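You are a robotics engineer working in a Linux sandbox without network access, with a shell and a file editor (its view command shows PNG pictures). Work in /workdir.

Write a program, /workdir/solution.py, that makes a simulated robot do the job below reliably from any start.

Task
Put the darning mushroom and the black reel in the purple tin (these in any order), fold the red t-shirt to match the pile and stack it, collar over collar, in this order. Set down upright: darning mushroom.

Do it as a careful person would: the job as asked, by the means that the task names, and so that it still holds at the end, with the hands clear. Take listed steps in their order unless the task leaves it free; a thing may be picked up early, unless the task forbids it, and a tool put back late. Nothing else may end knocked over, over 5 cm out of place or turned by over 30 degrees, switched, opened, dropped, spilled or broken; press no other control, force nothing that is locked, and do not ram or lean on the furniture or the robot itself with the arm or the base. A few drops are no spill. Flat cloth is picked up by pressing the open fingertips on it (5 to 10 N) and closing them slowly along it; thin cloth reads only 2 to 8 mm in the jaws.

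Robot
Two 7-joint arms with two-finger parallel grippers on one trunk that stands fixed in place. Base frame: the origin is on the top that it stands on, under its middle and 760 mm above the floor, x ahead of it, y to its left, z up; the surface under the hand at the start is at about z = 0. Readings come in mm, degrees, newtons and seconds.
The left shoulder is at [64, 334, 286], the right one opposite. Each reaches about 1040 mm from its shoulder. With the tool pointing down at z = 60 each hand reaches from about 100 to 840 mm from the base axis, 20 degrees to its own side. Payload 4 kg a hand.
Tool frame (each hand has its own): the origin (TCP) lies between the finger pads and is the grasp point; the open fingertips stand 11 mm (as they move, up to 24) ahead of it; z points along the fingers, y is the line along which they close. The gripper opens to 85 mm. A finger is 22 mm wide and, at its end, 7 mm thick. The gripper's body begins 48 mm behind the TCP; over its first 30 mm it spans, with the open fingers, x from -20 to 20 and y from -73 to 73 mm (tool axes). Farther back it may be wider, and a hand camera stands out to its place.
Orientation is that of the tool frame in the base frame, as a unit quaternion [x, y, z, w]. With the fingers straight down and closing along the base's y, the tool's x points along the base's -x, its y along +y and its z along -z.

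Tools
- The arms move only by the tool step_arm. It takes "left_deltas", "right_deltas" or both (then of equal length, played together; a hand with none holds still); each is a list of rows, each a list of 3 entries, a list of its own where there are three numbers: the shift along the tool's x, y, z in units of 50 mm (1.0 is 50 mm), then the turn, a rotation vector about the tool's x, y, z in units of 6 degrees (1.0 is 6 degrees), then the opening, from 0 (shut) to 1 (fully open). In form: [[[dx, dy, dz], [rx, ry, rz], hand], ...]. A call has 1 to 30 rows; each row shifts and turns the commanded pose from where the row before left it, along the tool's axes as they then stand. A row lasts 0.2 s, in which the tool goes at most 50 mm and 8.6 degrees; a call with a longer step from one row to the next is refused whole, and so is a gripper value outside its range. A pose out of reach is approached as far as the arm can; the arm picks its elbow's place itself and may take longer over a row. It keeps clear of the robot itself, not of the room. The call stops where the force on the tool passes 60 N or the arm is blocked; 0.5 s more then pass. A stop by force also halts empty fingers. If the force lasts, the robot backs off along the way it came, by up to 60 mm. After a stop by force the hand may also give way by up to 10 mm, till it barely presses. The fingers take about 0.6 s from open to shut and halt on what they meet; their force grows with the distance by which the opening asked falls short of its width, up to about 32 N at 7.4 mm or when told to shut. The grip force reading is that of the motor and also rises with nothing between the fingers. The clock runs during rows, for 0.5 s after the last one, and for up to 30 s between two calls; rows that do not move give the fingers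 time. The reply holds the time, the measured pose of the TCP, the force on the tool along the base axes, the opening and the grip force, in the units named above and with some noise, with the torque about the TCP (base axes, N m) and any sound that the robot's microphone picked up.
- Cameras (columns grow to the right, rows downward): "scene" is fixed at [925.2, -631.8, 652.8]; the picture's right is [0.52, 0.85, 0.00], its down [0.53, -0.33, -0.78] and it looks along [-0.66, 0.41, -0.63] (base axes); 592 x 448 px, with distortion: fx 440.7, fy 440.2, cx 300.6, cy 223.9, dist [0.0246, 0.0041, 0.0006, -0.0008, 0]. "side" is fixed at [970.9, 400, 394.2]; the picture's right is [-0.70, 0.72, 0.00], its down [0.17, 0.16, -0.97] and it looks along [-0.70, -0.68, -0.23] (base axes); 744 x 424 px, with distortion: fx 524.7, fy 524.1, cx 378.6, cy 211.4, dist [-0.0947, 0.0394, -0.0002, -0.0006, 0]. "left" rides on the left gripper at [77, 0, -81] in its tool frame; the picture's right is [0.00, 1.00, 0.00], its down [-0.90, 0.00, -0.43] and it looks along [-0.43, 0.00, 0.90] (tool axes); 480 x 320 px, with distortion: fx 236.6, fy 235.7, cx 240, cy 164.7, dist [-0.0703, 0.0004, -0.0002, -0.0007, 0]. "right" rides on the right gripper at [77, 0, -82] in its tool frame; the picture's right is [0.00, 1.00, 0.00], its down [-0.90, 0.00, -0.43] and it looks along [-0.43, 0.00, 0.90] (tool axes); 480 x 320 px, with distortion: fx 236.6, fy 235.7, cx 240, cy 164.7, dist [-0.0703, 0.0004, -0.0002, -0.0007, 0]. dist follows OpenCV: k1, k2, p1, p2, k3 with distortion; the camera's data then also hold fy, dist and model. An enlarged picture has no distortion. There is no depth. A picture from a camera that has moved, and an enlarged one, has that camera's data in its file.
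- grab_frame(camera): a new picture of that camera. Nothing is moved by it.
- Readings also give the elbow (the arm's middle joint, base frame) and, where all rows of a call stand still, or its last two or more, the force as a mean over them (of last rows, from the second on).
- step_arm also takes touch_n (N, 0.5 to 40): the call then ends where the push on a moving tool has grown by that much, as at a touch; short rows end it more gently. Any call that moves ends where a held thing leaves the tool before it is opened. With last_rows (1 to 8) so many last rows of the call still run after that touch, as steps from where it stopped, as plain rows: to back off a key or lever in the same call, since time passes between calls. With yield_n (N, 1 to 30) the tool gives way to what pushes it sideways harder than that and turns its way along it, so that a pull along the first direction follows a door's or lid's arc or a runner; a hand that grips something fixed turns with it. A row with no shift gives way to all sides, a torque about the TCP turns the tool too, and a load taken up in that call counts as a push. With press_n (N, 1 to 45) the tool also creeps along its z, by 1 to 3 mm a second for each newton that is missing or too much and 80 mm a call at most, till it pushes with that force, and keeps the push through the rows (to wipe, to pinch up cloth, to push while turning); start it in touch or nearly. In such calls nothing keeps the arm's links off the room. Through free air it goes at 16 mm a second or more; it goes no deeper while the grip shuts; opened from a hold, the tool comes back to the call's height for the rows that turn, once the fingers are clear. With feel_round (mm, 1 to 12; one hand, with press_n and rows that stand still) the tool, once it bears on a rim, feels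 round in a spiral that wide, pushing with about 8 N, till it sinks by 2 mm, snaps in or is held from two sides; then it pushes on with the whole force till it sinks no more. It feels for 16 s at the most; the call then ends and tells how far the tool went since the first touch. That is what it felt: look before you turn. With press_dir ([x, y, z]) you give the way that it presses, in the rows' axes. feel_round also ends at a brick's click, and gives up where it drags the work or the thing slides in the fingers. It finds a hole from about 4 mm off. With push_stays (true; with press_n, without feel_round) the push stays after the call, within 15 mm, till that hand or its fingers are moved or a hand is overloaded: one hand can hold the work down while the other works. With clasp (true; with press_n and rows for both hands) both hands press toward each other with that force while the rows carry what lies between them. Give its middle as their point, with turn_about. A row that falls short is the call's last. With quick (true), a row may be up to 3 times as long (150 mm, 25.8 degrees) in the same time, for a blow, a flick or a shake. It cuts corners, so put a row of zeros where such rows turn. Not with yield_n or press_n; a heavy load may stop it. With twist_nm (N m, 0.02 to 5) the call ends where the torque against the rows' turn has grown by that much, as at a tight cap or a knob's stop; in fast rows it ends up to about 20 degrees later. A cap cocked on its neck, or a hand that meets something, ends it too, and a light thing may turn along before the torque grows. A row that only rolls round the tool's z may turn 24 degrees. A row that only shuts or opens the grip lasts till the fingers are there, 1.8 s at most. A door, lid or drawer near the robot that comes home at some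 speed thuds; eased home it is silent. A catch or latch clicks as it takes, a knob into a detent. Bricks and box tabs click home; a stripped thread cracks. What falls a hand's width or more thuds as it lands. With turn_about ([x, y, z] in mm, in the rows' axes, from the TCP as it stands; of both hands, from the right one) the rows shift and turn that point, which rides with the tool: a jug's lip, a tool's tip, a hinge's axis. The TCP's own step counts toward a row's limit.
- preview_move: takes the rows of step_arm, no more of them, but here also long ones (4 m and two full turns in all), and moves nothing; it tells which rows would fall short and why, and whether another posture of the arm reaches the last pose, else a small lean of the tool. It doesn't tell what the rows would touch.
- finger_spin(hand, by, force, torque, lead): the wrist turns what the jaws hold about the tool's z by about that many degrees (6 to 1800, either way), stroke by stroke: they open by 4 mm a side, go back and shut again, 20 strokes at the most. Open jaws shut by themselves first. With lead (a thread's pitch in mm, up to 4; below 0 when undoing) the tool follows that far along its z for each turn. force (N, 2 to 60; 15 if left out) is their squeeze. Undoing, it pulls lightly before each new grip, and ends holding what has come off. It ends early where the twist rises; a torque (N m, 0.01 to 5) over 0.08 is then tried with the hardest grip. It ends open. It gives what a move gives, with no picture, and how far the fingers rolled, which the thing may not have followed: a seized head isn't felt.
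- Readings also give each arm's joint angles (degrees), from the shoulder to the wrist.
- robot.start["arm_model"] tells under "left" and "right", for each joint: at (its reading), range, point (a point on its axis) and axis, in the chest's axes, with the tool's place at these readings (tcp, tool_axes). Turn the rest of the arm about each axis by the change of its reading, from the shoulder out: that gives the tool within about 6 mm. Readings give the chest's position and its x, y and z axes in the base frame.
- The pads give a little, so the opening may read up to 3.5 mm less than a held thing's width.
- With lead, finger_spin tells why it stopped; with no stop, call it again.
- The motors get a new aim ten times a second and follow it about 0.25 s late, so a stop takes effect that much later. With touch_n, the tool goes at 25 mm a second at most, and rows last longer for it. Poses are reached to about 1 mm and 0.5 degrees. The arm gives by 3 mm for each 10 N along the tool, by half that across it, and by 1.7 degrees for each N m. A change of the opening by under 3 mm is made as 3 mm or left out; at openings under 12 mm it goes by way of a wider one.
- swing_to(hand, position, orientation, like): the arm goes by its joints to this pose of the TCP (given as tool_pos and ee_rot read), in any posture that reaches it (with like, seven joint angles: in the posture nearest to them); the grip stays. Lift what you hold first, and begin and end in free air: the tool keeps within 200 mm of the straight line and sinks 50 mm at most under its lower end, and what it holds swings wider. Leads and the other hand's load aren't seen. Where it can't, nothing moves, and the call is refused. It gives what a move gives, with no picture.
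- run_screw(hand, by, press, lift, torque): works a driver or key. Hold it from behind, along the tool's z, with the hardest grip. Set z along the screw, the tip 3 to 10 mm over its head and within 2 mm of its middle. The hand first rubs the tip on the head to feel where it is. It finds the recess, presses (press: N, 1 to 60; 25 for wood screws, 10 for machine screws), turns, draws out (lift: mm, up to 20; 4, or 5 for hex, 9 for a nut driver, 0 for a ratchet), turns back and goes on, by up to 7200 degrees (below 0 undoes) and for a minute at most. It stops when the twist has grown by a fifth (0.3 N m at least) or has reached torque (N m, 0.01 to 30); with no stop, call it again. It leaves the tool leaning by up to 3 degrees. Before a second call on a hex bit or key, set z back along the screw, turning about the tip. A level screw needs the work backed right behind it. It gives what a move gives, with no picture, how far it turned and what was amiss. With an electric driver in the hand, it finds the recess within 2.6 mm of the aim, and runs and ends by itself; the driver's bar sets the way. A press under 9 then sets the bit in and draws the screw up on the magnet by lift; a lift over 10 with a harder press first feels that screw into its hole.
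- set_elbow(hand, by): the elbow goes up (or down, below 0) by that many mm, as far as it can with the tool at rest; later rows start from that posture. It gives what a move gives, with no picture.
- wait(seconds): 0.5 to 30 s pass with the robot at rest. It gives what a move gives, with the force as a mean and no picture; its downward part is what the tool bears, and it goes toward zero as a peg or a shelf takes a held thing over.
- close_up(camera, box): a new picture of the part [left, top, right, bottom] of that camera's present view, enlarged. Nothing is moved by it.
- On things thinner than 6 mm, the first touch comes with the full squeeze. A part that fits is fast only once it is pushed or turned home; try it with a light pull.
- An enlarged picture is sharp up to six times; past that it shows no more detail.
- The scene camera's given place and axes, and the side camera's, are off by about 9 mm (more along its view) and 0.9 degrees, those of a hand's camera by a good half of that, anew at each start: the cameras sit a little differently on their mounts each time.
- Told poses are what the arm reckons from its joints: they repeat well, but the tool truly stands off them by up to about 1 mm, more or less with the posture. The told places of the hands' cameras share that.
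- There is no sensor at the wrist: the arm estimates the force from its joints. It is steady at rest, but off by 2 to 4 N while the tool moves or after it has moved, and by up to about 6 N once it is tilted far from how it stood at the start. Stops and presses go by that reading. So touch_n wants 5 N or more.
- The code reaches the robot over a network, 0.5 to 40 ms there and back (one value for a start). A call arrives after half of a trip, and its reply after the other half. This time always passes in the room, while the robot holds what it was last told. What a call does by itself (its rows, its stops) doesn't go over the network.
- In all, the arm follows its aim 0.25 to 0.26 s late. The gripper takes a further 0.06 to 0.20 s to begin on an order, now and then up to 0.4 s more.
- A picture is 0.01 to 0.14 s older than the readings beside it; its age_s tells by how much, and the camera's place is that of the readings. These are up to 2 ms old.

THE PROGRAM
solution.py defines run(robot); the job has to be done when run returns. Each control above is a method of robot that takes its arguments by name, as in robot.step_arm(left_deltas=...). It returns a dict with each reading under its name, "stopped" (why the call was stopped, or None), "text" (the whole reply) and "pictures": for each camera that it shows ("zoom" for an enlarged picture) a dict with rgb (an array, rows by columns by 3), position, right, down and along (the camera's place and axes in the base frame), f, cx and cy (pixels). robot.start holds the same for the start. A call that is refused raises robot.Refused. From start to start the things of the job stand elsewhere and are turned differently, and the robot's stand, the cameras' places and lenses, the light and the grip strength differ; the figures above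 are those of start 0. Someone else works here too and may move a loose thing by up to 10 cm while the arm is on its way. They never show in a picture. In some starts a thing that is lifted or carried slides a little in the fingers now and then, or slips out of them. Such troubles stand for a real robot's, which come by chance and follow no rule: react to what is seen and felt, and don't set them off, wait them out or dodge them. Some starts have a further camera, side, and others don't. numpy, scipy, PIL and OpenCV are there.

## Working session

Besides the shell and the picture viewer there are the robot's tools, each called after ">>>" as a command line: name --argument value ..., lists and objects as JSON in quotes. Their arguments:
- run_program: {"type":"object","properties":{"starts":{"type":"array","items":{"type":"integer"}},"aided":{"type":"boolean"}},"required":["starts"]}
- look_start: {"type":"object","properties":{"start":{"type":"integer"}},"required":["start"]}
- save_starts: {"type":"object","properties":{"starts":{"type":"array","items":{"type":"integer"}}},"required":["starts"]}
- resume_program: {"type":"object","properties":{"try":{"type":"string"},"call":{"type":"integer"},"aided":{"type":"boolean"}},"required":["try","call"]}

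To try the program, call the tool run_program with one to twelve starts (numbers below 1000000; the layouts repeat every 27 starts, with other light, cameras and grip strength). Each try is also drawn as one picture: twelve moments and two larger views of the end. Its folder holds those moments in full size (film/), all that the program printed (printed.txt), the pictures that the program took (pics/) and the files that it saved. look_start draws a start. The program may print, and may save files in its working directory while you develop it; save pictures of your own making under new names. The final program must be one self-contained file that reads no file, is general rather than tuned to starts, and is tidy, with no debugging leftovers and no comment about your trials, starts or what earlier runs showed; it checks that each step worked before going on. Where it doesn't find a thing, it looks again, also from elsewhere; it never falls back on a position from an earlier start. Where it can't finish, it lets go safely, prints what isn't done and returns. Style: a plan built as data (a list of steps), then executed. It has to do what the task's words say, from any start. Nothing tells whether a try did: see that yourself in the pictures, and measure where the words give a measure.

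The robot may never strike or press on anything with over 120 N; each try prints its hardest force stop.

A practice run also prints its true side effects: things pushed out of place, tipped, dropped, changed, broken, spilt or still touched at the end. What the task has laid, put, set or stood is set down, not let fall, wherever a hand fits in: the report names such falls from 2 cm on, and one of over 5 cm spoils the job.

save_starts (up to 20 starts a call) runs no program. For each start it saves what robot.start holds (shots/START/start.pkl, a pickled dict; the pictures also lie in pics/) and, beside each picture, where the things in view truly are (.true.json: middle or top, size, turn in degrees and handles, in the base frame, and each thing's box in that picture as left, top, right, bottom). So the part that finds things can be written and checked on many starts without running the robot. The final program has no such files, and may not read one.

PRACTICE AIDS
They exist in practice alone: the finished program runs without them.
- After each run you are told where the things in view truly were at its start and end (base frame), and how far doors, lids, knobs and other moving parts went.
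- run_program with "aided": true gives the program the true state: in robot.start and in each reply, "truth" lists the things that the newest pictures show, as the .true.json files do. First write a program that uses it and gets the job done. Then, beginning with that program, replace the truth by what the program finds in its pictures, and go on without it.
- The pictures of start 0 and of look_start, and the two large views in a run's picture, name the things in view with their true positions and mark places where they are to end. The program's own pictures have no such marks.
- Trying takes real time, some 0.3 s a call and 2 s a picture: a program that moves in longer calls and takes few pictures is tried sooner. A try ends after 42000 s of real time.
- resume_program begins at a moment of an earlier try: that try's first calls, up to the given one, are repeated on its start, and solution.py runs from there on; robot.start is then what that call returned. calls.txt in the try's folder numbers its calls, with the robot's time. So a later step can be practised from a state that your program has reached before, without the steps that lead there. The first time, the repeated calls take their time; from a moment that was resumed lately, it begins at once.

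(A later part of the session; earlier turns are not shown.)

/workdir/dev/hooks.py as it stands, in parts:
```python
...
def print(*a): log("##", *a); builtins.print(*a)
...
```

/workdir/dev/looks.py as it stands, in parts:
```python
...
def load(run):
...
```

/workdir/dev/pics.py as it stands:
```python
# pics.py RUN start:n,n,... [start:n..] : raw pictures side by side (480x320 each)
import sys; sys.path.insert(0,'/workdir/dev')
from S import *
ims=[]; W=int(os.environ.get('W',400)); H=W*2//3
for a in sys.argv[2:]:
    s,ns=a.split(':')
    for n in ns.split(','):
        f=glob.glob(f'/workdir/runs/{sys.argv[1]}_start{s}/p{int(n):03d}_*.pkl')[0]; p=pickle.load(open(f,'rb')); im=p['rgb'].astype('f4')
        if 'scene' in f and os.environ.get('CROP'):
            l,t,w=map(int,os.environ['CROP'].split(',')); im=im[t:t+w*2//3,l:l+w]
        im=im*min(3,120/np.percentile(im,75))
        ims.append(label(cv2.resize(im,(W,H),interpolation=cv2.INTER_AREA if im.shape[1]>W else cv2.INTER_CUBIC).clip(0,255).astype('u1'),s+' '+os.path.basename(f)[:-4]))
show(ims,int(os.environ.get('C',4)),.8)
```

View /workdir/view/a.png

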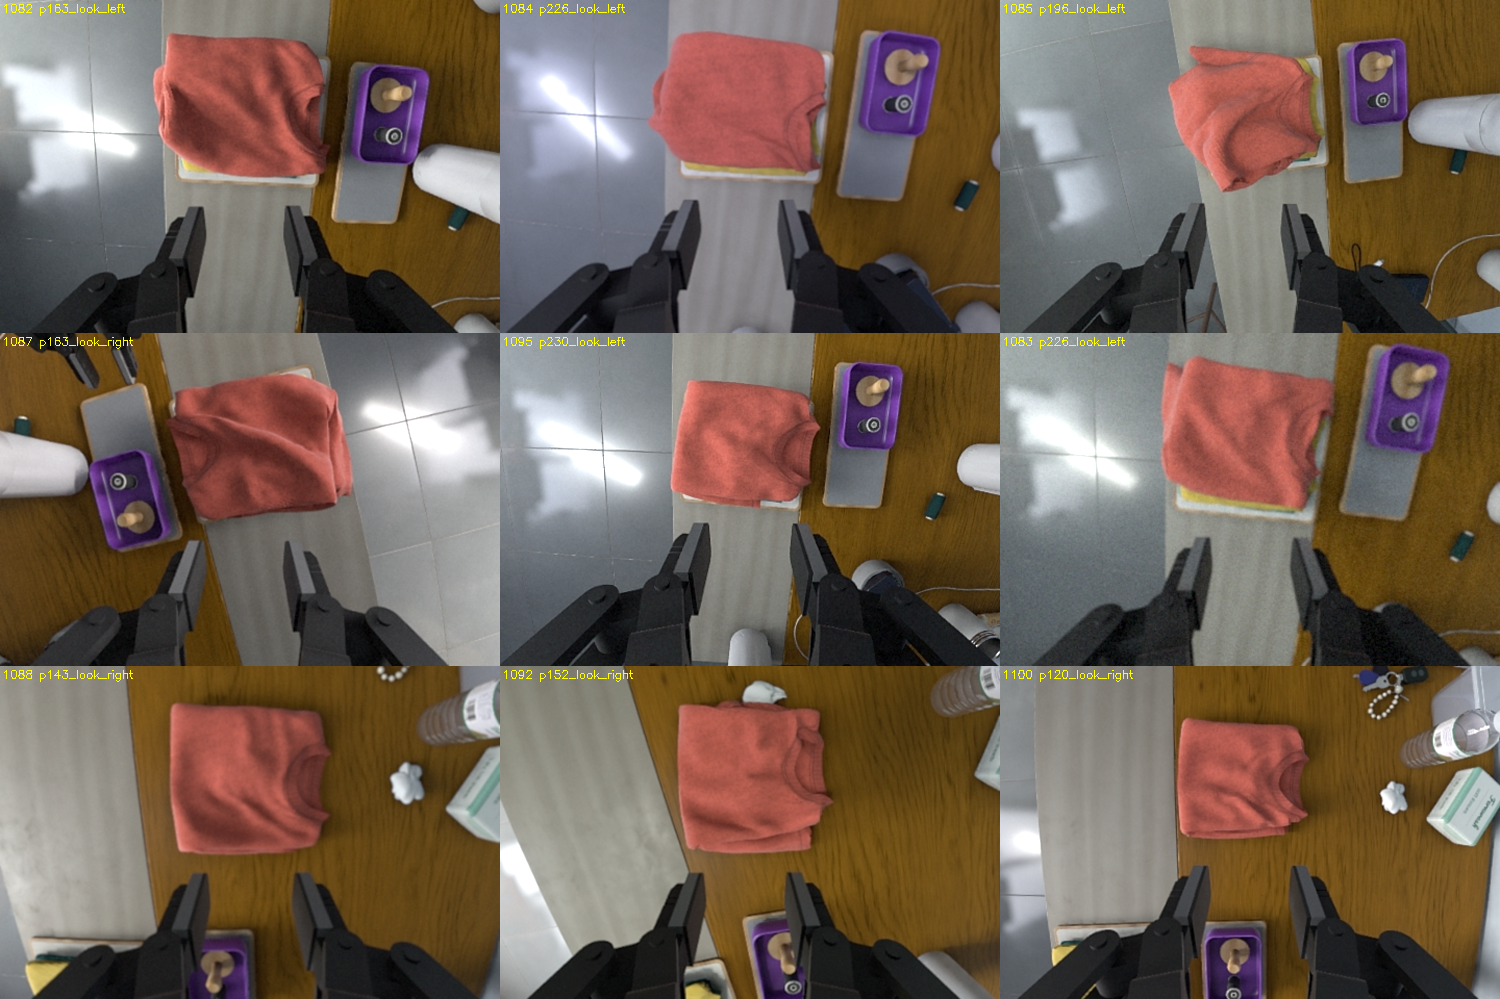

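```bash
cd /workdir; for s in 1082 1084 1087 1095 1083 1096 1085; do echo == $s; awk '/^STEP stack/{c++} c>=1' runs/027_start$s/log.txt | grep -vE '^  \. (look|pile|ready|face)' | grep -E '^(LOOK|CHOSE|TIPS|CORR|SEAT|  \. carry|##|  !)' | head -14 | cut -c1-330; done
```

```text
== 1082
LOOK p153_look_right.pkl t=667.7 wall=13115 spread 0.28 truth [[229, -237, 9], [174, -193, 13], [261, -201, 23], [199, -162, 8], [179, -235, 2]] 0.29 35.0
CHOSE cost 14.6 span 0 left [150, -154] in 51 -> [338, 343, 74] right [263, -224] in 63 -> [357, 202, 76] stroke -178 cpu 1.0
CORR p154_pinch_left.pkl [-10, 3]
  ! stopped in row 8 (left hand): the force on the tool changed by as much as was asked; the commanded pose now lies on the row's line, as far along as the tool got
SEAT {'left': [7.1, -0.7]}
TIPS shut left z[4.7, 2.2] cmd[4.1, 0.5] pitch 9.9 lean 18 F10 g7.9
  . carry t=697.6 n8 [114s] l [132 -143 22 -39 -7 0] F[-1 0 0] g7.2 j[73 43 -6 97 -4 42 -35] | r [241 -250 71 -27 -24 19] F[-2 1 -1] g68.8 j[-9 29 -5 130 -20 48 -6] 
CORR p156_pinch_right.pkl [-12, 3]
  ! stopped in row 8 (right hand): the force on the tool changed by as much as was asked; the commanded pose now lies on the row's line, as far along as the tool got
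SEAT {'right': [6.9, -0.7]}
TIPS shut right z[5.5, 1.8] cmd[3.9, 0.5] pitch 14.8 lean 30 F9 g8.4
  . carry t=711.1 n19 [247s] l [505 240 268 -81 -2 7] F[-2 0 0] g6.8 j[14 24 -3 79 8 81 62] | r [539 111 248 -69 -2 39] F[-1 0 0] g7.2 j[21 37 -8 75 -37 58 -78] 
  . carry t=716.0 n18 [219s] l [339 344 75 -94 -8 6] F[-1 -1 2] g6.5 j[-3 23 -9 126 14 40 76] | r [357 204 76 -70 -10 28] F[0 1 1] g7.2 j[42 45 -8 90 -37 37 -89] 
LOOK p163_look_left.pkl t=729.4 wall=14679 spread 0.28 truth [[342, 210, 56], [525, 253, 20], [419, 224, 70], [396, 280, 51], [305, 261, 52]] 0.3 101.0
== 1084
LOOK p216_look_right.pkl t=929.2 wall=17504 spread 0.26 truth [[495, -487, 6], [443, -466, 9], [497, -380, 12], [472, -498, 5], [406, -484, 8]] 0.26 50.0
CHOSE cost 9.2 span 0 left [408, -422] in 40 -> [327, 13, 78] right [499, -518] in 40 -> [424, -60, 74] stroke -131 cpu 0.6
CORR p217_pinch_left.pkl [5, 2]
CORR p218_pinch_right.pkl [-2, -3]
  ! stopped in row 8 (right hand): the force on the tool changed by as much as was asked; the commanded pose now lies on the row's line, as far along as the tool got
  ! stopped in row 2 (right hand): the force on the tool changed by as much as was asked; the commanded pose now lies on the row's line, as far along as the tool got
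SEAT {'left': [3.3, 0.2], 'right': [7.3, -0.7]}
TIPS shut left z[3.3, 0.3] cmd[0.3, -2.8] pitch 13.1 lean -30 F7 g6.7 | right z[5.6, 2.1] cmd[4.3, 0.7] pitch 14.5 lean 12 F5 g7.2
  . carry t=952.4 n19 [213s] l [482 34 258 -44 21 -21] F[0 1 3] g5.5 j[29 11 -1 108 -13 33 23] | r [570 -50 257 -44 1 15] F[-2 2 1] g6.7 j[16 34 -9 66 -9 74 -65] 
  . carry t=958.0 n19 [263s] l [331 17 75 -41 19 -6] F[1 4 2] g4.1 j[82 27 30 128 -2 13 -14] | r [422 -65 73 -41 -14 12] F[0 2 -1] g6.4 j[17 39 -11 97 -12 52 -59] 
LOOK p226_look_left.pkl t=969.5 wall=18564 spread 0.26 truth [[438, -30, 67], [543, 40, 52], [413, 59, 59], [416, -35, 60], [347, -32, 52]] 0.28 98.0
## stack the shirt on the pile: the folded shirt is not of the pile's size
LOOK p230_look_left.pkl t=973.7 wall=18581 spread 0.35 truth [[438, -30, 67], [543, 40, 52], [413, 59, 59], [416, -35, 60], [347, -32, 52]] 0.28 98.0
CHOSE None cpu 0.0
== 1087
LOOK p152_look_right.pkl t=600.8 wall=12256 spread 0.29 truth [[165, -85, 15], [183, -43, 9], [197, -102, 20], [213, -47, 9], [133, -52, 2]] 0.3 41.0
CHOSE cost 19.1 span 0 left [204, -1] in -14 -> [342, 353, 80] right [172, -129] in -14 -> [341, 198, 72] stroke 180 cpu 1.1
CORR p153_pinch_left.pkl [-5, -1]
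  ! stopped in row 8 (left hand): the force on the tool changed by as much as was asked; the commanded pose now lies on the row's line, as far along as the tool got
SEAT {'left': [6.7, -0.6]}
TIPS shut left z[5.9, 2.3] cmd[3.7, 0.1] pitch 14.8 lean 6 F9 g7.1
  . carry t=622.6 n14 [228s] l [198 4 25 -104 -35 -21] F[-2 -1 0] g6.0 j[6 55 -40 117 -9 34 75] | r [136 -129 69 76 1 -19] F[-1 0 1] g68.0 j[93 26 21 129 -4 44 6] 
CORR p155_pinch_right.pkl [5, -4]
  ! stopped in row 8 (right hand): the force on the tool changed by as much as was asked; the commanded pose now lies on the row's line, as far along as the tool got
SEAT {'right': [7.0, -0.4]}
TIPS shut right z[5.9, 2.1] cmd[4.0, 0.5] pitch 14.5 lean -18 F11 g8.0
  . carry t=637.3 n30 [394s] l [336 354 79 -94 -10 -29] F[-1 -2 0] g5.2 j[-58 41 -42 117 3 51 111] | r [346 199 71 86 1 12] F[0 -1 1] g7.6 j[65 44 11 84 -20 44 42] 
LOOK p163_look_right.pkl t=650.1 wall=14057 spread 0.31 truth [[327, 250, 59], [516, 175, 11], [403, 283, 69], [375, 301, 52], [291, 291, 52]] 0.33 104.0
## stack the shirt on the pile: the folded shirt is not of the pile's size
== 1095
LOOK p219_look_right.pkl t=905.8 wall=16811 spread 0.27 truth [[527, -498, 4], [468, -418, 4], [507, -364, 8], [503, -445, 9], [452, -471, 2]] 0.28 45.0
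CHOSE cost 9.4 span 0 left [440, -387] in 52 -> [322, 26, 76] right [545, -467] in 52 -> [411, -58, 74] stroke -135 cpu 0.6
CORR p220_pinch_left.pkl [-2, -2]
CORR p221_pinch_right.pkl [0, 0]
  ! stopped in row 8 (right hand): the force on the tool changed by as much as was asked; the commanded pose now lies on the row's line, as far along as the tool got
SEAT {'left': [5.7, -0.7], 'right': [7.7, -0.6]}
TIPS shut left z[4.7, 1.3] cmd[2.7, -0.7] pitch 14.5 lean -30 F11 g7.3 | right z[6.4, 2.5] cmd[4.7, 1.1] pitch 14.7 lean 12 F6 g8.4
  . carry t=928.9 n21 [301s] l [500 103 248 -46 21 -21] F[1 0 0] g6.4 j[6 11 -15 110 -17 34 38] | r [589 19 251 -46 3 17] F[0 1 0] g8.1 j[22 39 -8 60 -9 71 -72] 
  . carry t=933.7 n20 [296s] l [321 25 77 -48 18 -8] F[-2 0 -1] g5.9 j[82 25 30 132 -15 10 7] | r [413 -57 73 -48 -12 14] F[0 3 3] g7.6 j[18 38 -11 100 -15 48 -64] 
LOOK p230_look_left.pkl t=947.8 wall=18043 spread 0.31 truth [[407, -80, 56], [361, 46, 54], [404, 68, 61], [387, 4, 55], [327, -59, 53]] 0.32 88.0
## stack the shirt on the pile: the folded shirt is not of the pile's size
LOOK p235_look_left.pkl t=956.0 wall=18073 spread 0.38 truth [[407, -80, 56], [361, 46, 54], [404, 68, 61], [387, 4, 55], [327, -59, 53]] 0.32 88.0
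CHOSE None cpu 0.0
CHOSE cost 8.5 span 0 right [552, 12] in -152 -> [650, -142, 10] stroke 60 cpu 0.1
== 1083
LOOK p216_look_right.pkl t=936.2 wall=17745 spread 0.28 truth [[512, -582, 7], [435, -484, 7], [473, -490, 5], [579, -505, 10], [459, -563, 2]] 0.29 40.0
CHOSE cost 14.3 span 0 left [441, -466] in 44 -> [362, -11, 76] right [532, -561] in 44 -> [455, -107, 74] stroke -135 cpu 1.0
CORR p217_pinch_left.pkl [-2, -3]
CORR p218_pinch_right.pkl [-5, -1]
  ! stopped in row 8 (right hand): the force on the tool changed by as much as was asked; the commanded pose now lies on the row's line, as far along as the tool got
SEAT {'left': [5.9, -0.7], 'right': [4.2, -1.8]}
SEAT {'left': [5.2, -0.8]}
TIPS shut left z[4.2, 1.1] cmd[1.0, -2.2] pitch 14.3 lean -49 F10 g6.3 | right z[5.9, 2.3] cmd[1.2, -2.4] pitch 14.3 lean -1 F21 g7.6
  . carry t=972.9 n20 [218s] l [545 107 256 -42 28 -27] F[0 -1 1] g5.9 j[-18 16 -37 112 -24 22 47] | r [639 11 257 -43 11 11] F[-2 0 -2] g6.3 j[27 40 -2 54 -4 70 -70] 
  . carry t=979.0 n19 [309s] l [362 -10 81 -42 28 -4] F[1 0 0] g5.0 j[95 34 41 125 8 11 -29] | r [453 -108 73 -42 -9 8] F[2 0 0] g6.3 j[16 38 -8 98 -8 50 -60] 
LOOK p226_look_left.pkl t=992.0 wall=19434 spread 0.26 truth [[441, -120, 55], [609, -11, 4], [428, 12, 51], [506, -52, 69], [405, -86, 52]] 0.3 87.0
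CHOSE cost 3.6 span 0 left [392, 3] in 40 -> [363, -9, 72] right [468, -106] in 40 -> [443, -107, 76] stroke -135 cpu 0.3
CORR p227_pinch_left.pkl [-6, 2]
CORR p228_pinch_right.pkl [-3, 0]
== 1096
LOOK p132_look_right.pkl t=554.4 wall=11957 spread 0.27 truth [[265, -166, 9], [270, -129, 9], [310, -163, 27], [316, -158, 8], [226, -170, 3]] 0.29 40.0
CHOSE cost 5.4 span 0 left [243, -95] in 25 -> [349, 339, 73] right [300, -214] in 37 -> [346, 206, 76] stroke 180 cpu 0.5
CORR p133_pinch_left.pkl [2, 1]
CORR p134_pinch_right.pkl [1, 5]
  ! stopped in row 8 (right hand): the force on the tool changed by as much as was asked; the commanded pose now lies on the row's line, as far along as the tool got
  ! stopped in row 2 (left hand): the force on the tool changed by as much as was asked; the commanded pose now lies on the row's line, as far along as the tool got
  ! stopped in row 3 (right hand): the force on the tool changed by as much as was asked; the commanded pose now lies on the row's line, as far along as the tool got
SEAT {'left': [8.6, -0.5], 'right': [7.7, -0.5]}
TIPS shut left z[7.7, 4.2] cmd[5.6, 2.0] pitch 14.8 lean -0 F4 g6.4 | right z[6.6, 3.2] cmd[4.7, 1.3] pitch 14.4 lean 36 F12 g8.0
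  . carry t=584.9 n27 [538s] l [350 339 73 -90 -8 0] F[0 -2 1] g6.0 j[2 24 5 124 -3 40 94] | r [346 207 69 -69 -11 27] F[0 1 0] g6.8 j[38 47 -17 90 -25 34 -97] 
LOOK p142_look_left.pkl t=598.4 wall=13229 spread 0.27 truth [[356, 256, 58], [360, 287, 57], [380, 239, 75], [404, 242, 56], [304, 278, 58]] 0.29 84.0
## all steps are done
== 1085
LOOK p179_look_right.pkl t=775.0 wall=14823 spread 0.27 truth [[234, -247, 9], [165, -141, 12], [215, -129, 5], [223, -158, 6], [173, -226, 2]] 0.28 37.0
CHOSE cost 15.1 span 0 left [147, -144] in 48 -> [337, 366, 74] right [245, -232] in 60 -> [341, 224, 76] stroke -178 cpu 0.7
CORR p180_pinch_left.pkl [-3, 7]
  ! stopped in row 8 (left hand): the force on the tool changed by as much as was asked; the commanded pose now lies on the row's line, as far along as the tool got
SEAT {'left': [7.2, -0.8]}
  ! stopped in row 4 (left hand): the force on the tool changed by as much as was asked; the commanded pose now lies on the row's line, as far along as the tool got
SEAT {'left': [4.3, 0.0]}
SEAT {'left': [2.9, 0.2]}
## stack the shirt on the pile: the cloth does not come into the fingers
LOOK p185_look_right.pkl t=844.8 wall=15977 spread 0.26 truth [[233, -245, 9], [170, -129, 16], [219, -126, 5], [225, -156, 5], [172, -220, 2]] 0.29 40.0
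CHOSE cost 22.0 span 0 left [152, -136] in 57 -> [335, 365, 74] right [243, -232] in 45 -> [338, 222, 77] stroke -178 cpu 0.8
CORR p186_pinch_left.pkl [-3, 4]
CORR p187_pinch_right.pkl [-16, 15]
  ! stopped in row 8 (right hand): the force on the tool changed by as much as was asked; the commanded pose now lies on the row's line, as far along as the tool got
```

```bash
cd /workdir; ls runs/027_start1082 | grep -E 'p1(5[3-9]|6[0-3])' | tr '\n' ' '; W=400 C=4 python3 dev/pics.py 027 1082:153,156,157,158,159,160,161,162 1084:216,219,220,221,222,223,224,225
```

```text
p153_look_right.note p153_look_right.pkl p154_pinch_left.note p154_pinch_left.pkl p155_pinch_left.pkl p156_pinch_right.note p156_pinch_right.pkl p157_pinch_right.pkl p158_letgo_scene.pkl p159_letgo_left.pkl p160_letgo_right.pkl p161_letgo_left.pkl p162_letgo_right.pkl p163_look_left.note p163_look_left.pkl 
```

View /workdir/view/a.png

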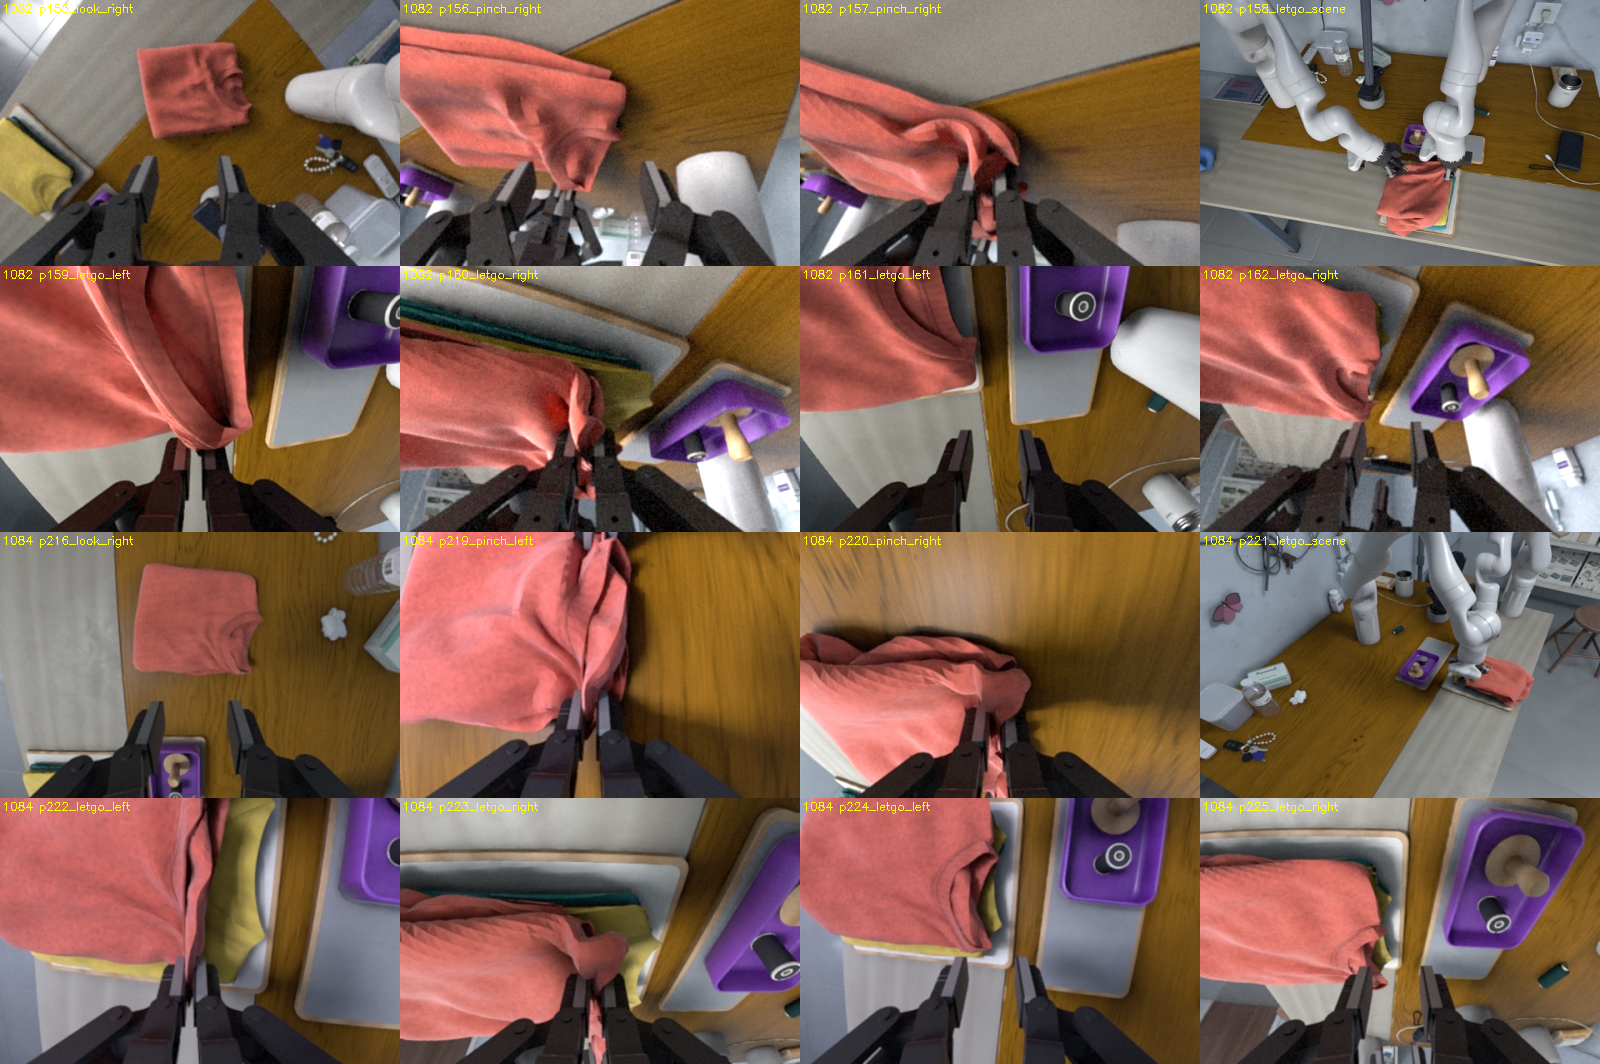

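```bash
cd /workdir; cat > /tmp/t1.py <<'E'
import pickle,glob,sys
for a in "1082:137,153,163 1084:99,201,216,226 1085:164,179 1087:136,152,163 1088:131,143 1092:140,152 1100:106,120 1091:117 1095:202,219,230 1096:117,132,142 1083:201,216".split():
    s,ns=a.split(':')
    for n in ns.split(','):
        f=glob.glob(f'runs/027_start{s}/p{int(n):03d}_*.pkl')[0]; p=pickle.load(open(f,'rb'))
        t=[t for t in p['truth'] if t['name']=='red t-shirt'][0]
        print(s,n,{k:v for k,v in t.items() if k not in('own_corners','box','name','neck')})
print([t for t in p['truth'] if 'yellow' in t['name']])
E
python3 /tmp/t1.py; ls runs/027_start1096 | grep -v -E 'pkl|note'; cat runs/027_start1096/printed.txt
```

```text
1082 137 {'centre': [272.0, -122.0, 8.0], 'corners': [[51.0, -235.0, 11.0], [190.0, -355.0, 3.0], [463.0, -48.0, 8.0], [327.0, 86.0, 4.0]], 'top_z': 36.0, 'lies_open': 0.56}
1082 153 {'centre': [249.0, -149.0, 12.0], 'corners': [[109.0, -192.0, 16.0], [254.0, -282.0, 12.0], [387.0, -134.0, 24.0], [228.0, -17.0, 8.0]], 'top_z': 35.0, 'lies_open': 0.29}
1082 163 {'centre': [436.0, 242.0, 64.0], 'corners': [[292.0, 335.0, 62.0], [326.0, 162.0, 53.0], [519.0, 158.0, 70.0], [512.0, 321.0, 51.0]], 'top_z': 101.0, 'lies_open': 0.3}
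1084 99 {'centre': [578.0, -326.0, 8.0], 'corners': [[352.0, -416.0, 24.0], [479.0, -556.0, 11.0], [779.0, -273.0, 7.0], [627.0, -126.0, 7.0]], 'top_z': 38.0, 'lies_open': 0.59}
1084 201 {'centre': [610.0, -349.0, 8.0], 'corners': [[513.0, -554.0, 4.0], [811.0, -317.0, 6.0], [726.0, -164.0, 2.0], [386.0, -433.0, 6.0]], 'top_z': 38.0, 'lies_open': 0.52}
1084 216 {'centre': [508.0, -436.0, 16.0], 'corners': [[482.0, -572.0, 8.0], [630.0, -453.0, 23.0], [526.0, -308.0, 13.0], [375.0, -453.0, 43.0]], 'top_z': 50.0, 'lies_open': 0.26}
1084 226 {'centre': [458.0, 25.0, 65.0], 'corners': [[298.0, -15.0, 65.0], [428.0, -112.0, 62.0], [571.0, 27.0, 61.0], [463.0, 144.0, 50.0]], 'top_z': 98.0, 'lies_open': 0.28}
1085 164 {'centre': [256.0, -127.0, 9.0], 'corners': [[54.0, -226.0, 11.0], [167.0, -349.0, 12.0], [445.0, -54.0, 9.0], [320.0, 77.0, 3.0]], 'top_z': 36.0, 'lies_open': 0.54}
1085 179 {'centre': [248.0, -141.0, 15.0], 'corners': [[115.0, -181.0, 11.0], [250.0, -273.0, 17.0], [385.0, -136.0, 9.0], [235.0, -9.0, 9.0]], 'top_z': 37.0, 'lies_open': 0.28}
1087 136 {'centre': [336.0, -98.0, 7.0], 'corners': [[92.0, -113.0, 5.0], [482.0, -246.0, 5.0], [539.0, -56.0, 11.0], [150.0, 47.0, 7.0]], 'top_z': 35.0, 'lies_open': 0.56}
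1087 152 {'centre': [246.0, -85.0, 13.0], 'corners': [[124.0, -153.0, 15.0], [319.0, -205.0, 22.0], [359.0, -12.0, 29.0], [171.0, 42.0, 13.0]], 'top_z': 41.0, 'lies_open': 0.3}
1087 163 {'centre': [421.0, 261.0, 62.0], 'corners': [[298.0, 194.0, 57.0], [538.0, 165.0, 14.0], [534.0, 326.0, 57.0], [309.0, 380.0, 61.0]], 'top_z': 104.0, 'lies_open': 0.33}
1088 131 {'centre': [597.0, -369.0, 7.0], 'corners': [[490.0, -583.0, 12.0], [796.0, -330.0, 18.0], [682.0, -180.0, 10.0], [366.0, -457.0, 8.0]], 'top_z': 37.0, 'lies_open': 0.57}
1088 143 {'centre': [498.0, -460.0, 13.0], 'corners': [[490.0, -602.0, 7.0], [640.0, -477.0, 16.0], [499.0, -324.0, 15.0], [362.0, -473.0, 11.0]], 'top_z': 45.0, 'lies_open': 0.31}
1092 140 {'centre': [601.0, -423.0, 9.0], 'corners': [[455.0, -609.0, 5.0], [811.0, -410.0, 7.0], [741.0, -266.0, 6.0], [364.0, -445.0, 2.0]], 'top_z': 52.0, 'lies_open': 0.55}
1092 152 {'centre': [544.0, -459.0, 14.0], 'corners': [[500.0, -586.0, 3.0], [670.0, -497.0, 21.0], [566.0, -331.0, 19.0], [408.0, -419.0, 12.0]], 'top_z': 46.0, 'lies_open': 0.29}
1100 106 {'centre': [604.0, -374.0, 8.0], 'corners': [[493.0, -588.0, 10.0], [805.0, -319.0, 9.0], [726.0, -185.0, 3.0], [373.0, -456.0, 4.0]], 'top_z': 40.0, 'lies_open': 0.55}
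1100 120 {'centre': [548.0, -444.0, 13.0], 'corners': [[536.0, -584.0, 13.0], [686.0, -455.0, 11.0], [552.0, -310.0, 15.0], [418.0, -443.0, 3.0]], 'top_z': 36.0, 'lies_open': 0.29}
1091 117 {'centre': [345.0, -316.0, 7.0], 'corners': [[112.0, -234.0, 2.0], [126.0, -413.0, 11.0], [528.0, -407.0, 11.0], [525.0, -212.0, 15.0]], 'top_z': 37.0, 'lies_open': 0.57}
1095 202 {'centre': [549.0, -370.0, 8.0], 'corners': [[328.0, -484.0, 8.0], [468.0, -603.0, 8.0], [740.0, -307.0, 15.0], [618.0, -174.0, 12.0]], 'top_z': 46.0, 'lies_open': 0.56}
1095 219 {'centre': [534.0, -390.0, 15.0], 'corners': [[404.0, -426.0, 17.0], [549.0, -523.0, 6.0], [664.0, -373.0, 23.0], [522.0, -256.0, 25.0]], 'top_z': 45.0, 'lies_open': 0.28}
1095 230 {'centre': [427.0, 29.0, 64.0], 'corners': [[402.0, -115.0, 64.0], [555.0, 16.0, 74.0], [447.0, 171.0, 56.0], [288.0, 19.0, 67.0]], 'top_z': 88.0, 'lies_open': 0.32}
1096 117 {'centre': [291.0, -147.0, 8.0], 'corners': [[50.0, -185.0, 11.0], [120.0, -320.0, 12.0], [502.0, -154.0, 8.0], [418.0, 16.0, 6.0]], 'top_z': 39.0, 'lies_open': 0.55}
1096 132 {'centre': [327.0, -124.0, 14.0], 'corners': [[198.0, -79.0, 12.0], [265.0, -246.0, 22.0], [451.0, -174.0, 6.0], [368.0, 7.0, 13.0]], 'top_z': 40.0, 'lies_open': 0.29}
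1096 142 {'centre': [414.0, 268.0, 64.0], 'corners': [[302.0, 190.0, 61.0], [507.0, 168.0, 52.0], [509.0, 366.0, 69.0], [305.0, 361.0, 65.0]], 'top_z': 84.0, 'lies_open': 0.29}
1083 201 {'centre': [595.0, -407.0, 8.0], 'corners': [[492.0, -631.0, 12.0], [799.0, -343.0, 3.0], [674.0, -214.0, 7.0], [373.0, -501.0, 3.0]], 'top_z': 30.0, 'lies_open': 0.53}
1083 216 {'centre': [532.0, -472.0, 13.0], 'corners': [[522.0, -611.0, 15.0], [659.0, -467.0, 23.0], [527.0, -341.0, 13.0], [397.0, -456.0, 10.0]], 'top_z': 40.0, 'lies_open': 0.29}
[{'name': 'folded yellow t-shirt', 'centre': [446.0, -8.0, 40.0], 'size': [189.0, 229.0, 21.0], 'yaw': 135.0, 'tilt': 0, 'foot_top_z': [30.0, 51.0]}]
calls.txt
film
film.png
log.txt
pics
printed.txt
solution.py
all steps are done
```

```bash
cd /workdir; for s in 1080 1083 1092; do echo == $s; grep -E '^(DESK|PLACER|LIE|VERDICT|CHOSE cost|STRETCH)' runs/027_start$s/log.txt | cut -c1-190 | head -34; done
```

```text
== 1080
DESK [446, -5] 48 [223, 186] true [441.0, -11.0, 40.0] 136.0 places 1008
PLACER cpu 213.1 least 6.6
LIE None
CHOSE cost 4.6 span 0 right [581, -328] in -52 -> [681, -616, 11] stroke -80 cpu 0.0
LIE None
CHOSE cost 4.5 span 470 left [690, -166] in -97 -> [718, -168, 17] right [687, -604] in 110 -> [799, -631, 18] stroke 10 cpu 0.5
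STRETCH 470 -> 470
LIE (4, [840, -252], -133, 2.0, [('hem', -1), ('cuff', 1), ('cuff', -1)])
CHOSE cost 14.9 span 460 left [459, -342] in -31 -> [319, -356, 14] right [782, -623] in 113 -> [718, -586, 12] stroke -120 cpu 1.8
STRETCH 460 -> 460
LIE (2, [704, -181], -124, 1.3, [('hem', 1), ('hem', -1), ('cuff', 1), ('cuff', -1)])
CHOSE cost 21.5 span 292 left [570, -137] in -124 -> [757, -201, 17] right [796, -289] in -89 -> [903, -454, 16] stroke 30 cpu 2.5
STRETCH 292 -> 292
LIE (0, [850, -310], -149, 0.5, [('hem', 1), ('hem', -1), ('cuff', 1)])
VERDICT False doubts 1 rough 0.27 (mean 0.5 p96 3 ridges 0.04) side 0.6 end 30.0 least 6.6
CHOSE cost 24.8 span 292 left [756, -205] in -149 -> [757, -201, 17] right [894, -450] in -114 -> [903, -454, 16] stroke 30 cpu 0.3
STRETCH 292 -> 292
LIE (0, [849, -309], -149, 0.2, [('hem', 1), ('hem', -1), ('cuff', 1)])
VERDICT False doubts 2 rough 0.12 (mean 0.2 p96 1 ridges 0.03) side 0.6 end 30.0 least 6.6
CHOSE cost 27.0 span 292 left [754, -204] in -149 -> [757, -201, 17] right [896, -443] in -114 -> [903, -454, 16] stroke 30 cpu 0.3
STRETCH 292 -> 292
LIE (0, [852, -316], -150, 0.4, [('hem', 1), ('hem', -1), ('cuff', 1), ('cuff', -1)])
VERDICT False doubts 3 rough 0.24 (mean 0.4 p96 3 ridges 0.03) side 0.6 end 30.0 least 6.6
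CHOSE cost 29.0 span 292 left [764, -215] in -150 -> [757, -201, 17] right [892, -451] in -115 -> [903, -454, 16] stroke 30 cpu 1.3
STRETCH 292 -> 292
LIE (0, [848, -307], -149, 0.4, [('hem', 1), ('hem', -1), ('cuff', 1)])
VERDICT False doubts 4 rough 0.25 (mean 0.5 p96 3 ridges 0.06) side 0.6 end 30.0 least 6.6
CHOSE cost 31.0 span 292 left [750, -210] in -149 -> [757, -201, 17] right [891, -445] in -114 -> [903, -454, 16] stroke 30 cpu 0.3
STRETCH 292 -> 292
LIE (0, [856, -301], -151, 0.3, [('hem', 1), ('hem', -1), ('cuff', 1)])
VERDICT False doubts 5 rough 0.30 (mean 0.3 p96 2 ridges 0.07) side 0.6 end 30.0 least 6.6
CHOSE cost 32.9 span 292 left [763, -204] in -151 -> [757, -201, 17] right [887, -439] in -116 -> [903, -454, 16] stroke 30 cpu 0.2
STRETCH 292 -> 292
LIE (0, [855, -303], -150, 0.3, [('hem', 1), ('hem', -1), ('cuff', 1)])
== 1083
DESK [452, -4] 45 [223, 185] true [446.0, -8.0, 40.0] 135.0 places 895
PLACER cpu 247.8 least 7.2
LIE None
CHOSE cost 5.4 span 0 right [576, -332] in -13 -> [640, -108, 10] stroke 70 cpu 0.1
LIE None
CHOSE cost 5.4 span 470 left [633, -114] in -103 -> [728, -127, 20] right [432, -505] in 35 -> [888, -569, 16] stroke 20 cpu 0.5
STRETCH 470 -> 470
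LIE (5, [983, -426], 166, 5.9, [('hem', 1), ('cuff', 1), ('cuff', -1)])
CHOSE cost 11.4 span 460 left [714, -137] in -105 -> [297, -425, 17] right [606, -547] in 61 -> [695, -655, 12] stroke -120 cpu 0.2
STRETCH 460 -> 460
LIE (2, [645, -246], -117, 1.0, [('hem', 1), ('hem', -1), ('cuff', 1), ('cuff', -1)])
CHOSE cost 23.1 span 292 left [521, -220] in -117 -> [762, -164, 16] right [757, -340] in -82 -> [950, -388, 17] stroke 40 cpu 2.8
STRETCH 292 -> 292
LIE (0, [875, -249], -139, 1.0, [('hem', 1), ('hem', -1), ('cuff', -1)])
VERDICT False doubts 1 rough 0.70 (mean 1.1 p96 9 ridges 0.11) side 2.8 end 30.0 least 7.2
CHOSE cost 26.5 span 292 left [763, -164] in -139 -> [762, -164, 16] right [937, -373] in -104 -> [950, -388, 17] stroke 40 cpu 0.4
STRETCH 292 -> 292
LIE (0, [886, -257], -141, 0.9, [('hem', 1), ('hem', -1), ('cuff', -1)])
VERDICT False doubts 2 rough 0.54 (mean 0.9 p96 7 ridges 0.07) side 4.3 end 30.0 least 7.2
CHOSE cost 28.7 span 292 left [779, -175] in -141 -> [762, -164, 16] right [946, -387] in -106 -> [950, -388, 17] stroke 40 cpu 1.0
STRETCH 292 -> 292
LIE (0, [872, -243], -138, 0.6, [('hem', 1), ('hem', -1)])
VERDICT False doubts 3 rough 0.34 (mean 0.7 p96 3 ridges 0.08) side 2.9 end 30.0 least 7.2
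CHOSE cost 30.3 span 292 left [758, -162] in -138 -> [762, -164, 16] right [938, -367] in -103 -> [950, -388, 17] stroke 40 cpu 0.4
STRETCH 292 -> 292
LIE (0, [870, -248], -141, 0.3, [('hem', 1), ('hem', -1)])
VERDICT False doubts 4 rough 0.26 (mean 0.3 p96 3 ridges 0.06) side 2.4 end 30.0 least 7.2
CHOSE cost 32.5 span 292 left [761, -161] in -141 -> [762, -164, 16] right [930, -371] in -106 -> [950, -388, 17] stroke 40 cpu 0.4
LIE (0, [887, -250], -144, 1.0, [('hem', 1), ('hem', -1)])
VERDICT False doubts 5 rough 0.57 (mean 1.0 p96 7 ridges 0.14) side 8.3 end 30.0 least 7.2
CHOSE cost 7.6 span 0 right [524, -456] in 33 -> [640, -108, 10] stroke 70 cpu 0.2
LIE None
CHOSE cost 6.5 span 470 left [639, -114] in -96 -> [728, -127, 18] right [449, -473] in 29 -> [888, -569, 16] stroke 20 cpu 1.0
STRETCH 470 -> 470
== 1092
DESK [443, -13] 47 [222, 188] true [441.0, -11.0, 40.0] 136.0 places 1100
PLACER cpu 222.4 least 6.7
LIE None
CHOSE cost 4.0 span 0 right [579, -323] in -54 -> [644, -665, 11] stroke -80 cpu 0.1
LIE None
CHOSE cost 7.3 span 470 left [671, -191] in -92 -> [707, -180, 20] right [636, -637] in 79 -> [868, -622, 17] stroke 20 cpu 0.9
STRETCH 470 -> 470
LIE (4, [813, -211], -117, 3.1, [('hem', -1), ('cuff', 1), ('cuff', -1)])
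CHOSE cost 28.3 span 339 left [693, -184] in -110 -> [436, -511, 21] right [466, -412] in -46 -> [755, -627, 13] stroke -110 cpu 1.2
STRETCH 339 -> 339
LIE (0, [456, -441], -8, 0.8, [('hem', 1), ('hem', -1), ('cuff', 1), ('cuff', -1)])
VERDICT False doubts 1 rough 0.54 (mean 0.8 p96 7 ridges 0.11) side 0.9 end 30.0 least 6.7
CHOSE cost 24.2 span 460 left [823, -288] in -117 -> [733, -161, 18] right [725, -679] in 80 -> [890, -593, 20] stroke 20 cpu 1.8
STRETCH 460 -> 460
LIE (2, [493, -486], 20, 0.7, [('hem', 1), ('hem', -1), ('cuff', 1), ('cuff', -1)])
CHOSE cost 27.2 span 460 left [722, -161] in -85 -> [748, -222, 19] right [882, -578] in 106 -> [828, -676, 17] stroke 10 cpu 2.0
STRETCH 460 -> 460
LIE (2, [455, -497], 10, 1.0, [('hem', 1), ('hem', -1), ('cuff', 1), ('cuff', -1)])
CHOSE cost 31.0 span 292 left [465, -357] in 10 -> [355, -395, 16] right [538, -624] in 10 -> [501, -648, 15] stroke -150 cpu 1.5
STRETCH 292 -> 277
LIE (0, [408, -527], 26, 0.4, [('hem', 1), ('hem', -1), ('cuff', -1)])
VERDICT True doubts 1 rough 0.23 (mean 0.4 p96 3 ridges 0.05) side 0.2 end 13.3 least 6.7
CHOSE cost 0.0 span 0 right [622, -239] in -64 -> [674, -343, 23] stroke -64 cpu 0.0
CHOSE cost 4.1 span 0 right [373, -410] in -29 -> [394, -463, 16] stroke -64 cpu 0.1
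CHOSE cost 1.0 span 0 right [523, -360] in -64 -> [522, -379, 20] stroke -64 cpu 0.1
CHOSE cost 1.0 span 0 right [794, -529] in 116 -> [736, -391, 27] stroke 116 cpu 0.0
CHOSE cost 0.0 span 0 right [510, -626] in 116 -> [468, -540, 15] stroke 116 cpu 0.0
CHOSE cost 9.7 span 0 left [704, -293] in -150 -> [466, -436, 35] right [773, -405] in -150 -> [530, -555, 26] stroke -150 cpu 0.9
LIE None
CHOSE cost 5.6 span 0 right [517, -565] in 71 -> [644, -665, 11] stroke -80 cpu 0.1
LIE None
CHOSE cost 10.8 span 470 left [624, -254] in -79 -> [349, -437, 17] right [651, -654] in 106 -> [651, -797, 18] stroke -140 cpu 0.9
STRETCH 470 -> 470
LIE (9, [466, -413], -76, 8.4, [('hem', 1), ('hem', -1), ('cuff', 1)])
```

```bash
cd /workdir; cat dev/folds.py dev/S.py; cat /tmp/h2.py /tmp/h3.py
```

```text
# folds.py RUN starts : the looks of the folding steps in the shirt's frame, with holds (x) and landings (o)
import sys,re; sys.path.insert(0,'/workdir/dev')
from relays import *
px=int(os.environ.get('PX',190)); ims=[]; C=int(os.environ.get('C',8))
for s in sys.argv[2].split(','):
    r=f'/workdir/runs/{sys.argv[1]}_start{s}'; on=False; T=[]; fr=None; step=''
    for l in open(r+'/log.txt'):
        if l.startswith('DESK'): m=re.match(r'DESK (\[.*?\]) (-?\d+)',l); pile=S.Frame(np.array(eval(m[1]),float),S.toward(int(m[2])))
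        if l.startswith('LIE (0'): m=re.match(r'LIE \(0, (\[.*?\]), (-?\d+)',l); fr=S.Frame(np.array(eval(m[1]),float),S.toward(int(m[2]))); 
        if l.startswith('STEP'): on=True; step=''.join(l.split()[1:]).replace('fold_','')
        if l.startswith('TRY'): on=False
        if l.startswith('LOOK') and on:
            t=truth(view(r+'/'+l.split()[1]))
            if T and t is not None and T[-1]['t'] is not None and np.abs(t-T[-1]['t']).max()<5 and not T[-1]['m']: T.pop()
            T.append(dict(f=r+'/'+l.split()[1],fr=fr,step=step,m=[],t=t,g=''))
        if l.startswith('CHOSE cost') and on: T[-1]['m']=re.findall(r'(left|right) (\[.*?\]) in (-?\d+) -> (\[.*?\])',l); T[-1]['step']=step
        if l.startswith('  . pinch') and on: T[-1]['g']=','.join(re.findall(r' g([\d.]+)',l))
    for d in T:
        fr=d['fr']
        if d['t'] is not None and d['t'][4,2]>45: fr=S.Frame(pile.at(-220),pile.axis)
        im,P,_=top(d['f'],fr.origin,fr.axis,px,(-50,490,270))
        for w in (-95,95):
            for u in (0,110,220,330,440): cv2.circle(im,P(fr.at(u,w)),1,(0,0,0),-1)
        for h,a,i,b in d['m']: cv2.drawMarker(im,P(eval(a)),(255,255,0),1,6); cv2.circle(im,P(eval(b)),3,(255,255,0),1)
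        ims.append(label(im,f"{s}/{os.path.basename(d['f'])[1:4]} {d['step']} {d['g']}",10))
    while len(ims)%C and os.environ.get('ROWS'): ims.append(ims[0]*0)
show(ims,C,.8)
import sys,glob,types,pickle,os,numpy as np,cv2
from PIL import Image
S=types.ModuleType('sol'); sys.modules['sol']=S; exec(compile(''.join(open(f).read() for f in sorted(glob.glob('/workdir/src/*.py'))),'sol','exec'),S.__dict__)
_pl={}; WB=True; CAL=not os.environ.get('NOCAL'); OFF=pickle.load(open('/workdir/dev/offsets.pkl','rb'))
def view(f):
    p=pickle.load(open(f,'rb')); cam=f[:-4].split('_')[-1].lstrip('z'); st=int(f.split('start')[1].split('/')[0]); gp=f'/workdir/shots/{st}/start.pkl'
    v=S.View(p,p['gains'] if 'gains' in p else S.white_gains(pickle.load(open(gp,'rb'))['pictures'][cam]['rgb']) if os.path.exists(gp) and WB else 1.)
    if cam in S.HANDS and 'pose' in p and CAL: v.position+=S.axes_of(p['pose'][cam])@p.get('offset',OFF.get((st,cam),np.zeros(3)))
    v.T={}; v.p=p; v.name=f.split('start')[1].replace('.pkl','')
    for t in p.get('truth') or []:
        if 'centre' in t: v.T[t['name']]=t
    cam=f[:-4].split('_')[-1]; cam=cam[1:] if cam[0]=='z' else cam; v.cam=cam; v.zoom=f[:-4].split('_')[-1][0]=='z'
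    if 'pose' in p:
        i=int(f.split('start')[1].split('/')[0])%27
        if i not in _pl: _pl[i]=S.Planner(pickle.load(open(f'/workdir/shots/{i}/start.pkl','rb')))
        for h,pose in p['pose'].items():
            first=len(S.HAND_BALLS)*(h==cam); v.hide_balls(_pl[i].balls(h,pose)[first:],S.RADII[first:])
            if h==cam: v.hide_fingers(pose)
    return v
def show(ims,cols,gamma=.75):
    ims=list(ims)
    while len(ims)%cols: ims.append(ims[0]*0)
    im=np.vstack([np.hstack(ims[i:i+cols]) for i in range(0,len(ims),cols)]).clip(0,255); Image.fromarray((255*(im/255.)**gamma).astype('u1')).save('/workdir/view/a.png')
def label(im,t,y=12): im=np.ascontiguousarray(im); cv2.putText(im,t,(2,y),0,.38,(255,255,0),1); return im
import sys; sys.path.insert(0,'/workdir/dev')
from t_place import *
def setup2(i,run='014'):
    st=pickle.load(open(f'/workdir/shots/{i}/start.pkl','rb')); pl=S.Planner(st); r=f'/workdir/runs/{run}_start{i}'
    N=pickle.load(open(r+'/desk.note','rb')); d=S.Desk.__new__(S.Desk); d.eyes=types.SimpleNamespace(planner=pl,arms=None); d.pile=S.Frame(*N['pile']); d.pile_size=N['size']
    d.sheet=S.Sheet(N['corner']+800,800,4.); d.clearances=N['clear'].astype('f4'); d.places=N['places']; pl.heights=d.heights; return d,S.ClothHands(d.eyes)
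if __name__=='__main__':
  d,H=setup2(int(sys.argv[1])); P=S.Placer.__new__(S.Placer); P.desk,P.hands,P.planner=d,H,H.planner
  ys=np.arange(-330,121,30); print('          ',*['%5d'%y for y in ys])
  for a in range(-60,61,15):
    for x in map(int,sys.argv[2].split(',')):
        row=[]
        for y in ys:
            fr=S.Frame(d.pile.at(x-404,y-280),S.toward(S.heading(d.pile.axis)+a)); sc=P.side_cost(fr)
            if sc>4: row.append('    .'); continue
            m=H.choose([S.hem_move(fr,(0,0),440)],40); s=H.choose([S.stack_move(fr,(433,433),212,440,d)],40)
            row.append('%2s/%-2s'%tuple('--' if k is None else round(k.cost) for k in (m,s)))
        if any('/' in r for r in row): print('a%4d x%4d'%(a,x),*row)
import sys; sys.path.insert(0,'/tmp'); from h2 import *
for i in map(int,sys.argv[1:]):
    d,H=setup2(i,'016'); t=time.time(); P=S.Placer(d,H); print('start',i,'cpu',round(time.time()-t),'least',round(P.least_cost,1))
    a0=S.heading(d.pile.axis); I=lambda v:np.rint(v).astype(int).tolist(); D=lambda p:I(d.pile.local(p)+[404,280]); A=lambda v:I(S.wrap(S.heading(v)-a0))
    c=lambda m:m and round(m.cost,1)
    for sm in (True,False):
      print(' smooth',sm)
      for r in sorted(P.relays,key=lambda r:P.rankings[r,sm][0][0])[:3]:
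        k,fr=P.rankings[r,sm][0]; res=r.result(fr)
        print('  ',' '.join(f'{n[0]}{s:+d}' for n,s in r.pair),'f%+d'%r.face,'rank %.1f'%k,'shirt',D(res.origin),A(res.axis),*(('quick %.1f'%P.folding_cost(res),'side %.1f'%P.side_cost(res),'end %.1f pull %d'%(e:=P.ending(res)),c(H.choose([S.halving_move(res,[(434,66),(434,-66)],0,e[1])],99)),c(H.choose([S.stack_move(S.Frame(res.at(e[1]),res.axis),[(-24,66),(-24,-66)],-30,193,d)],99))) if r.finishes else ()))
```

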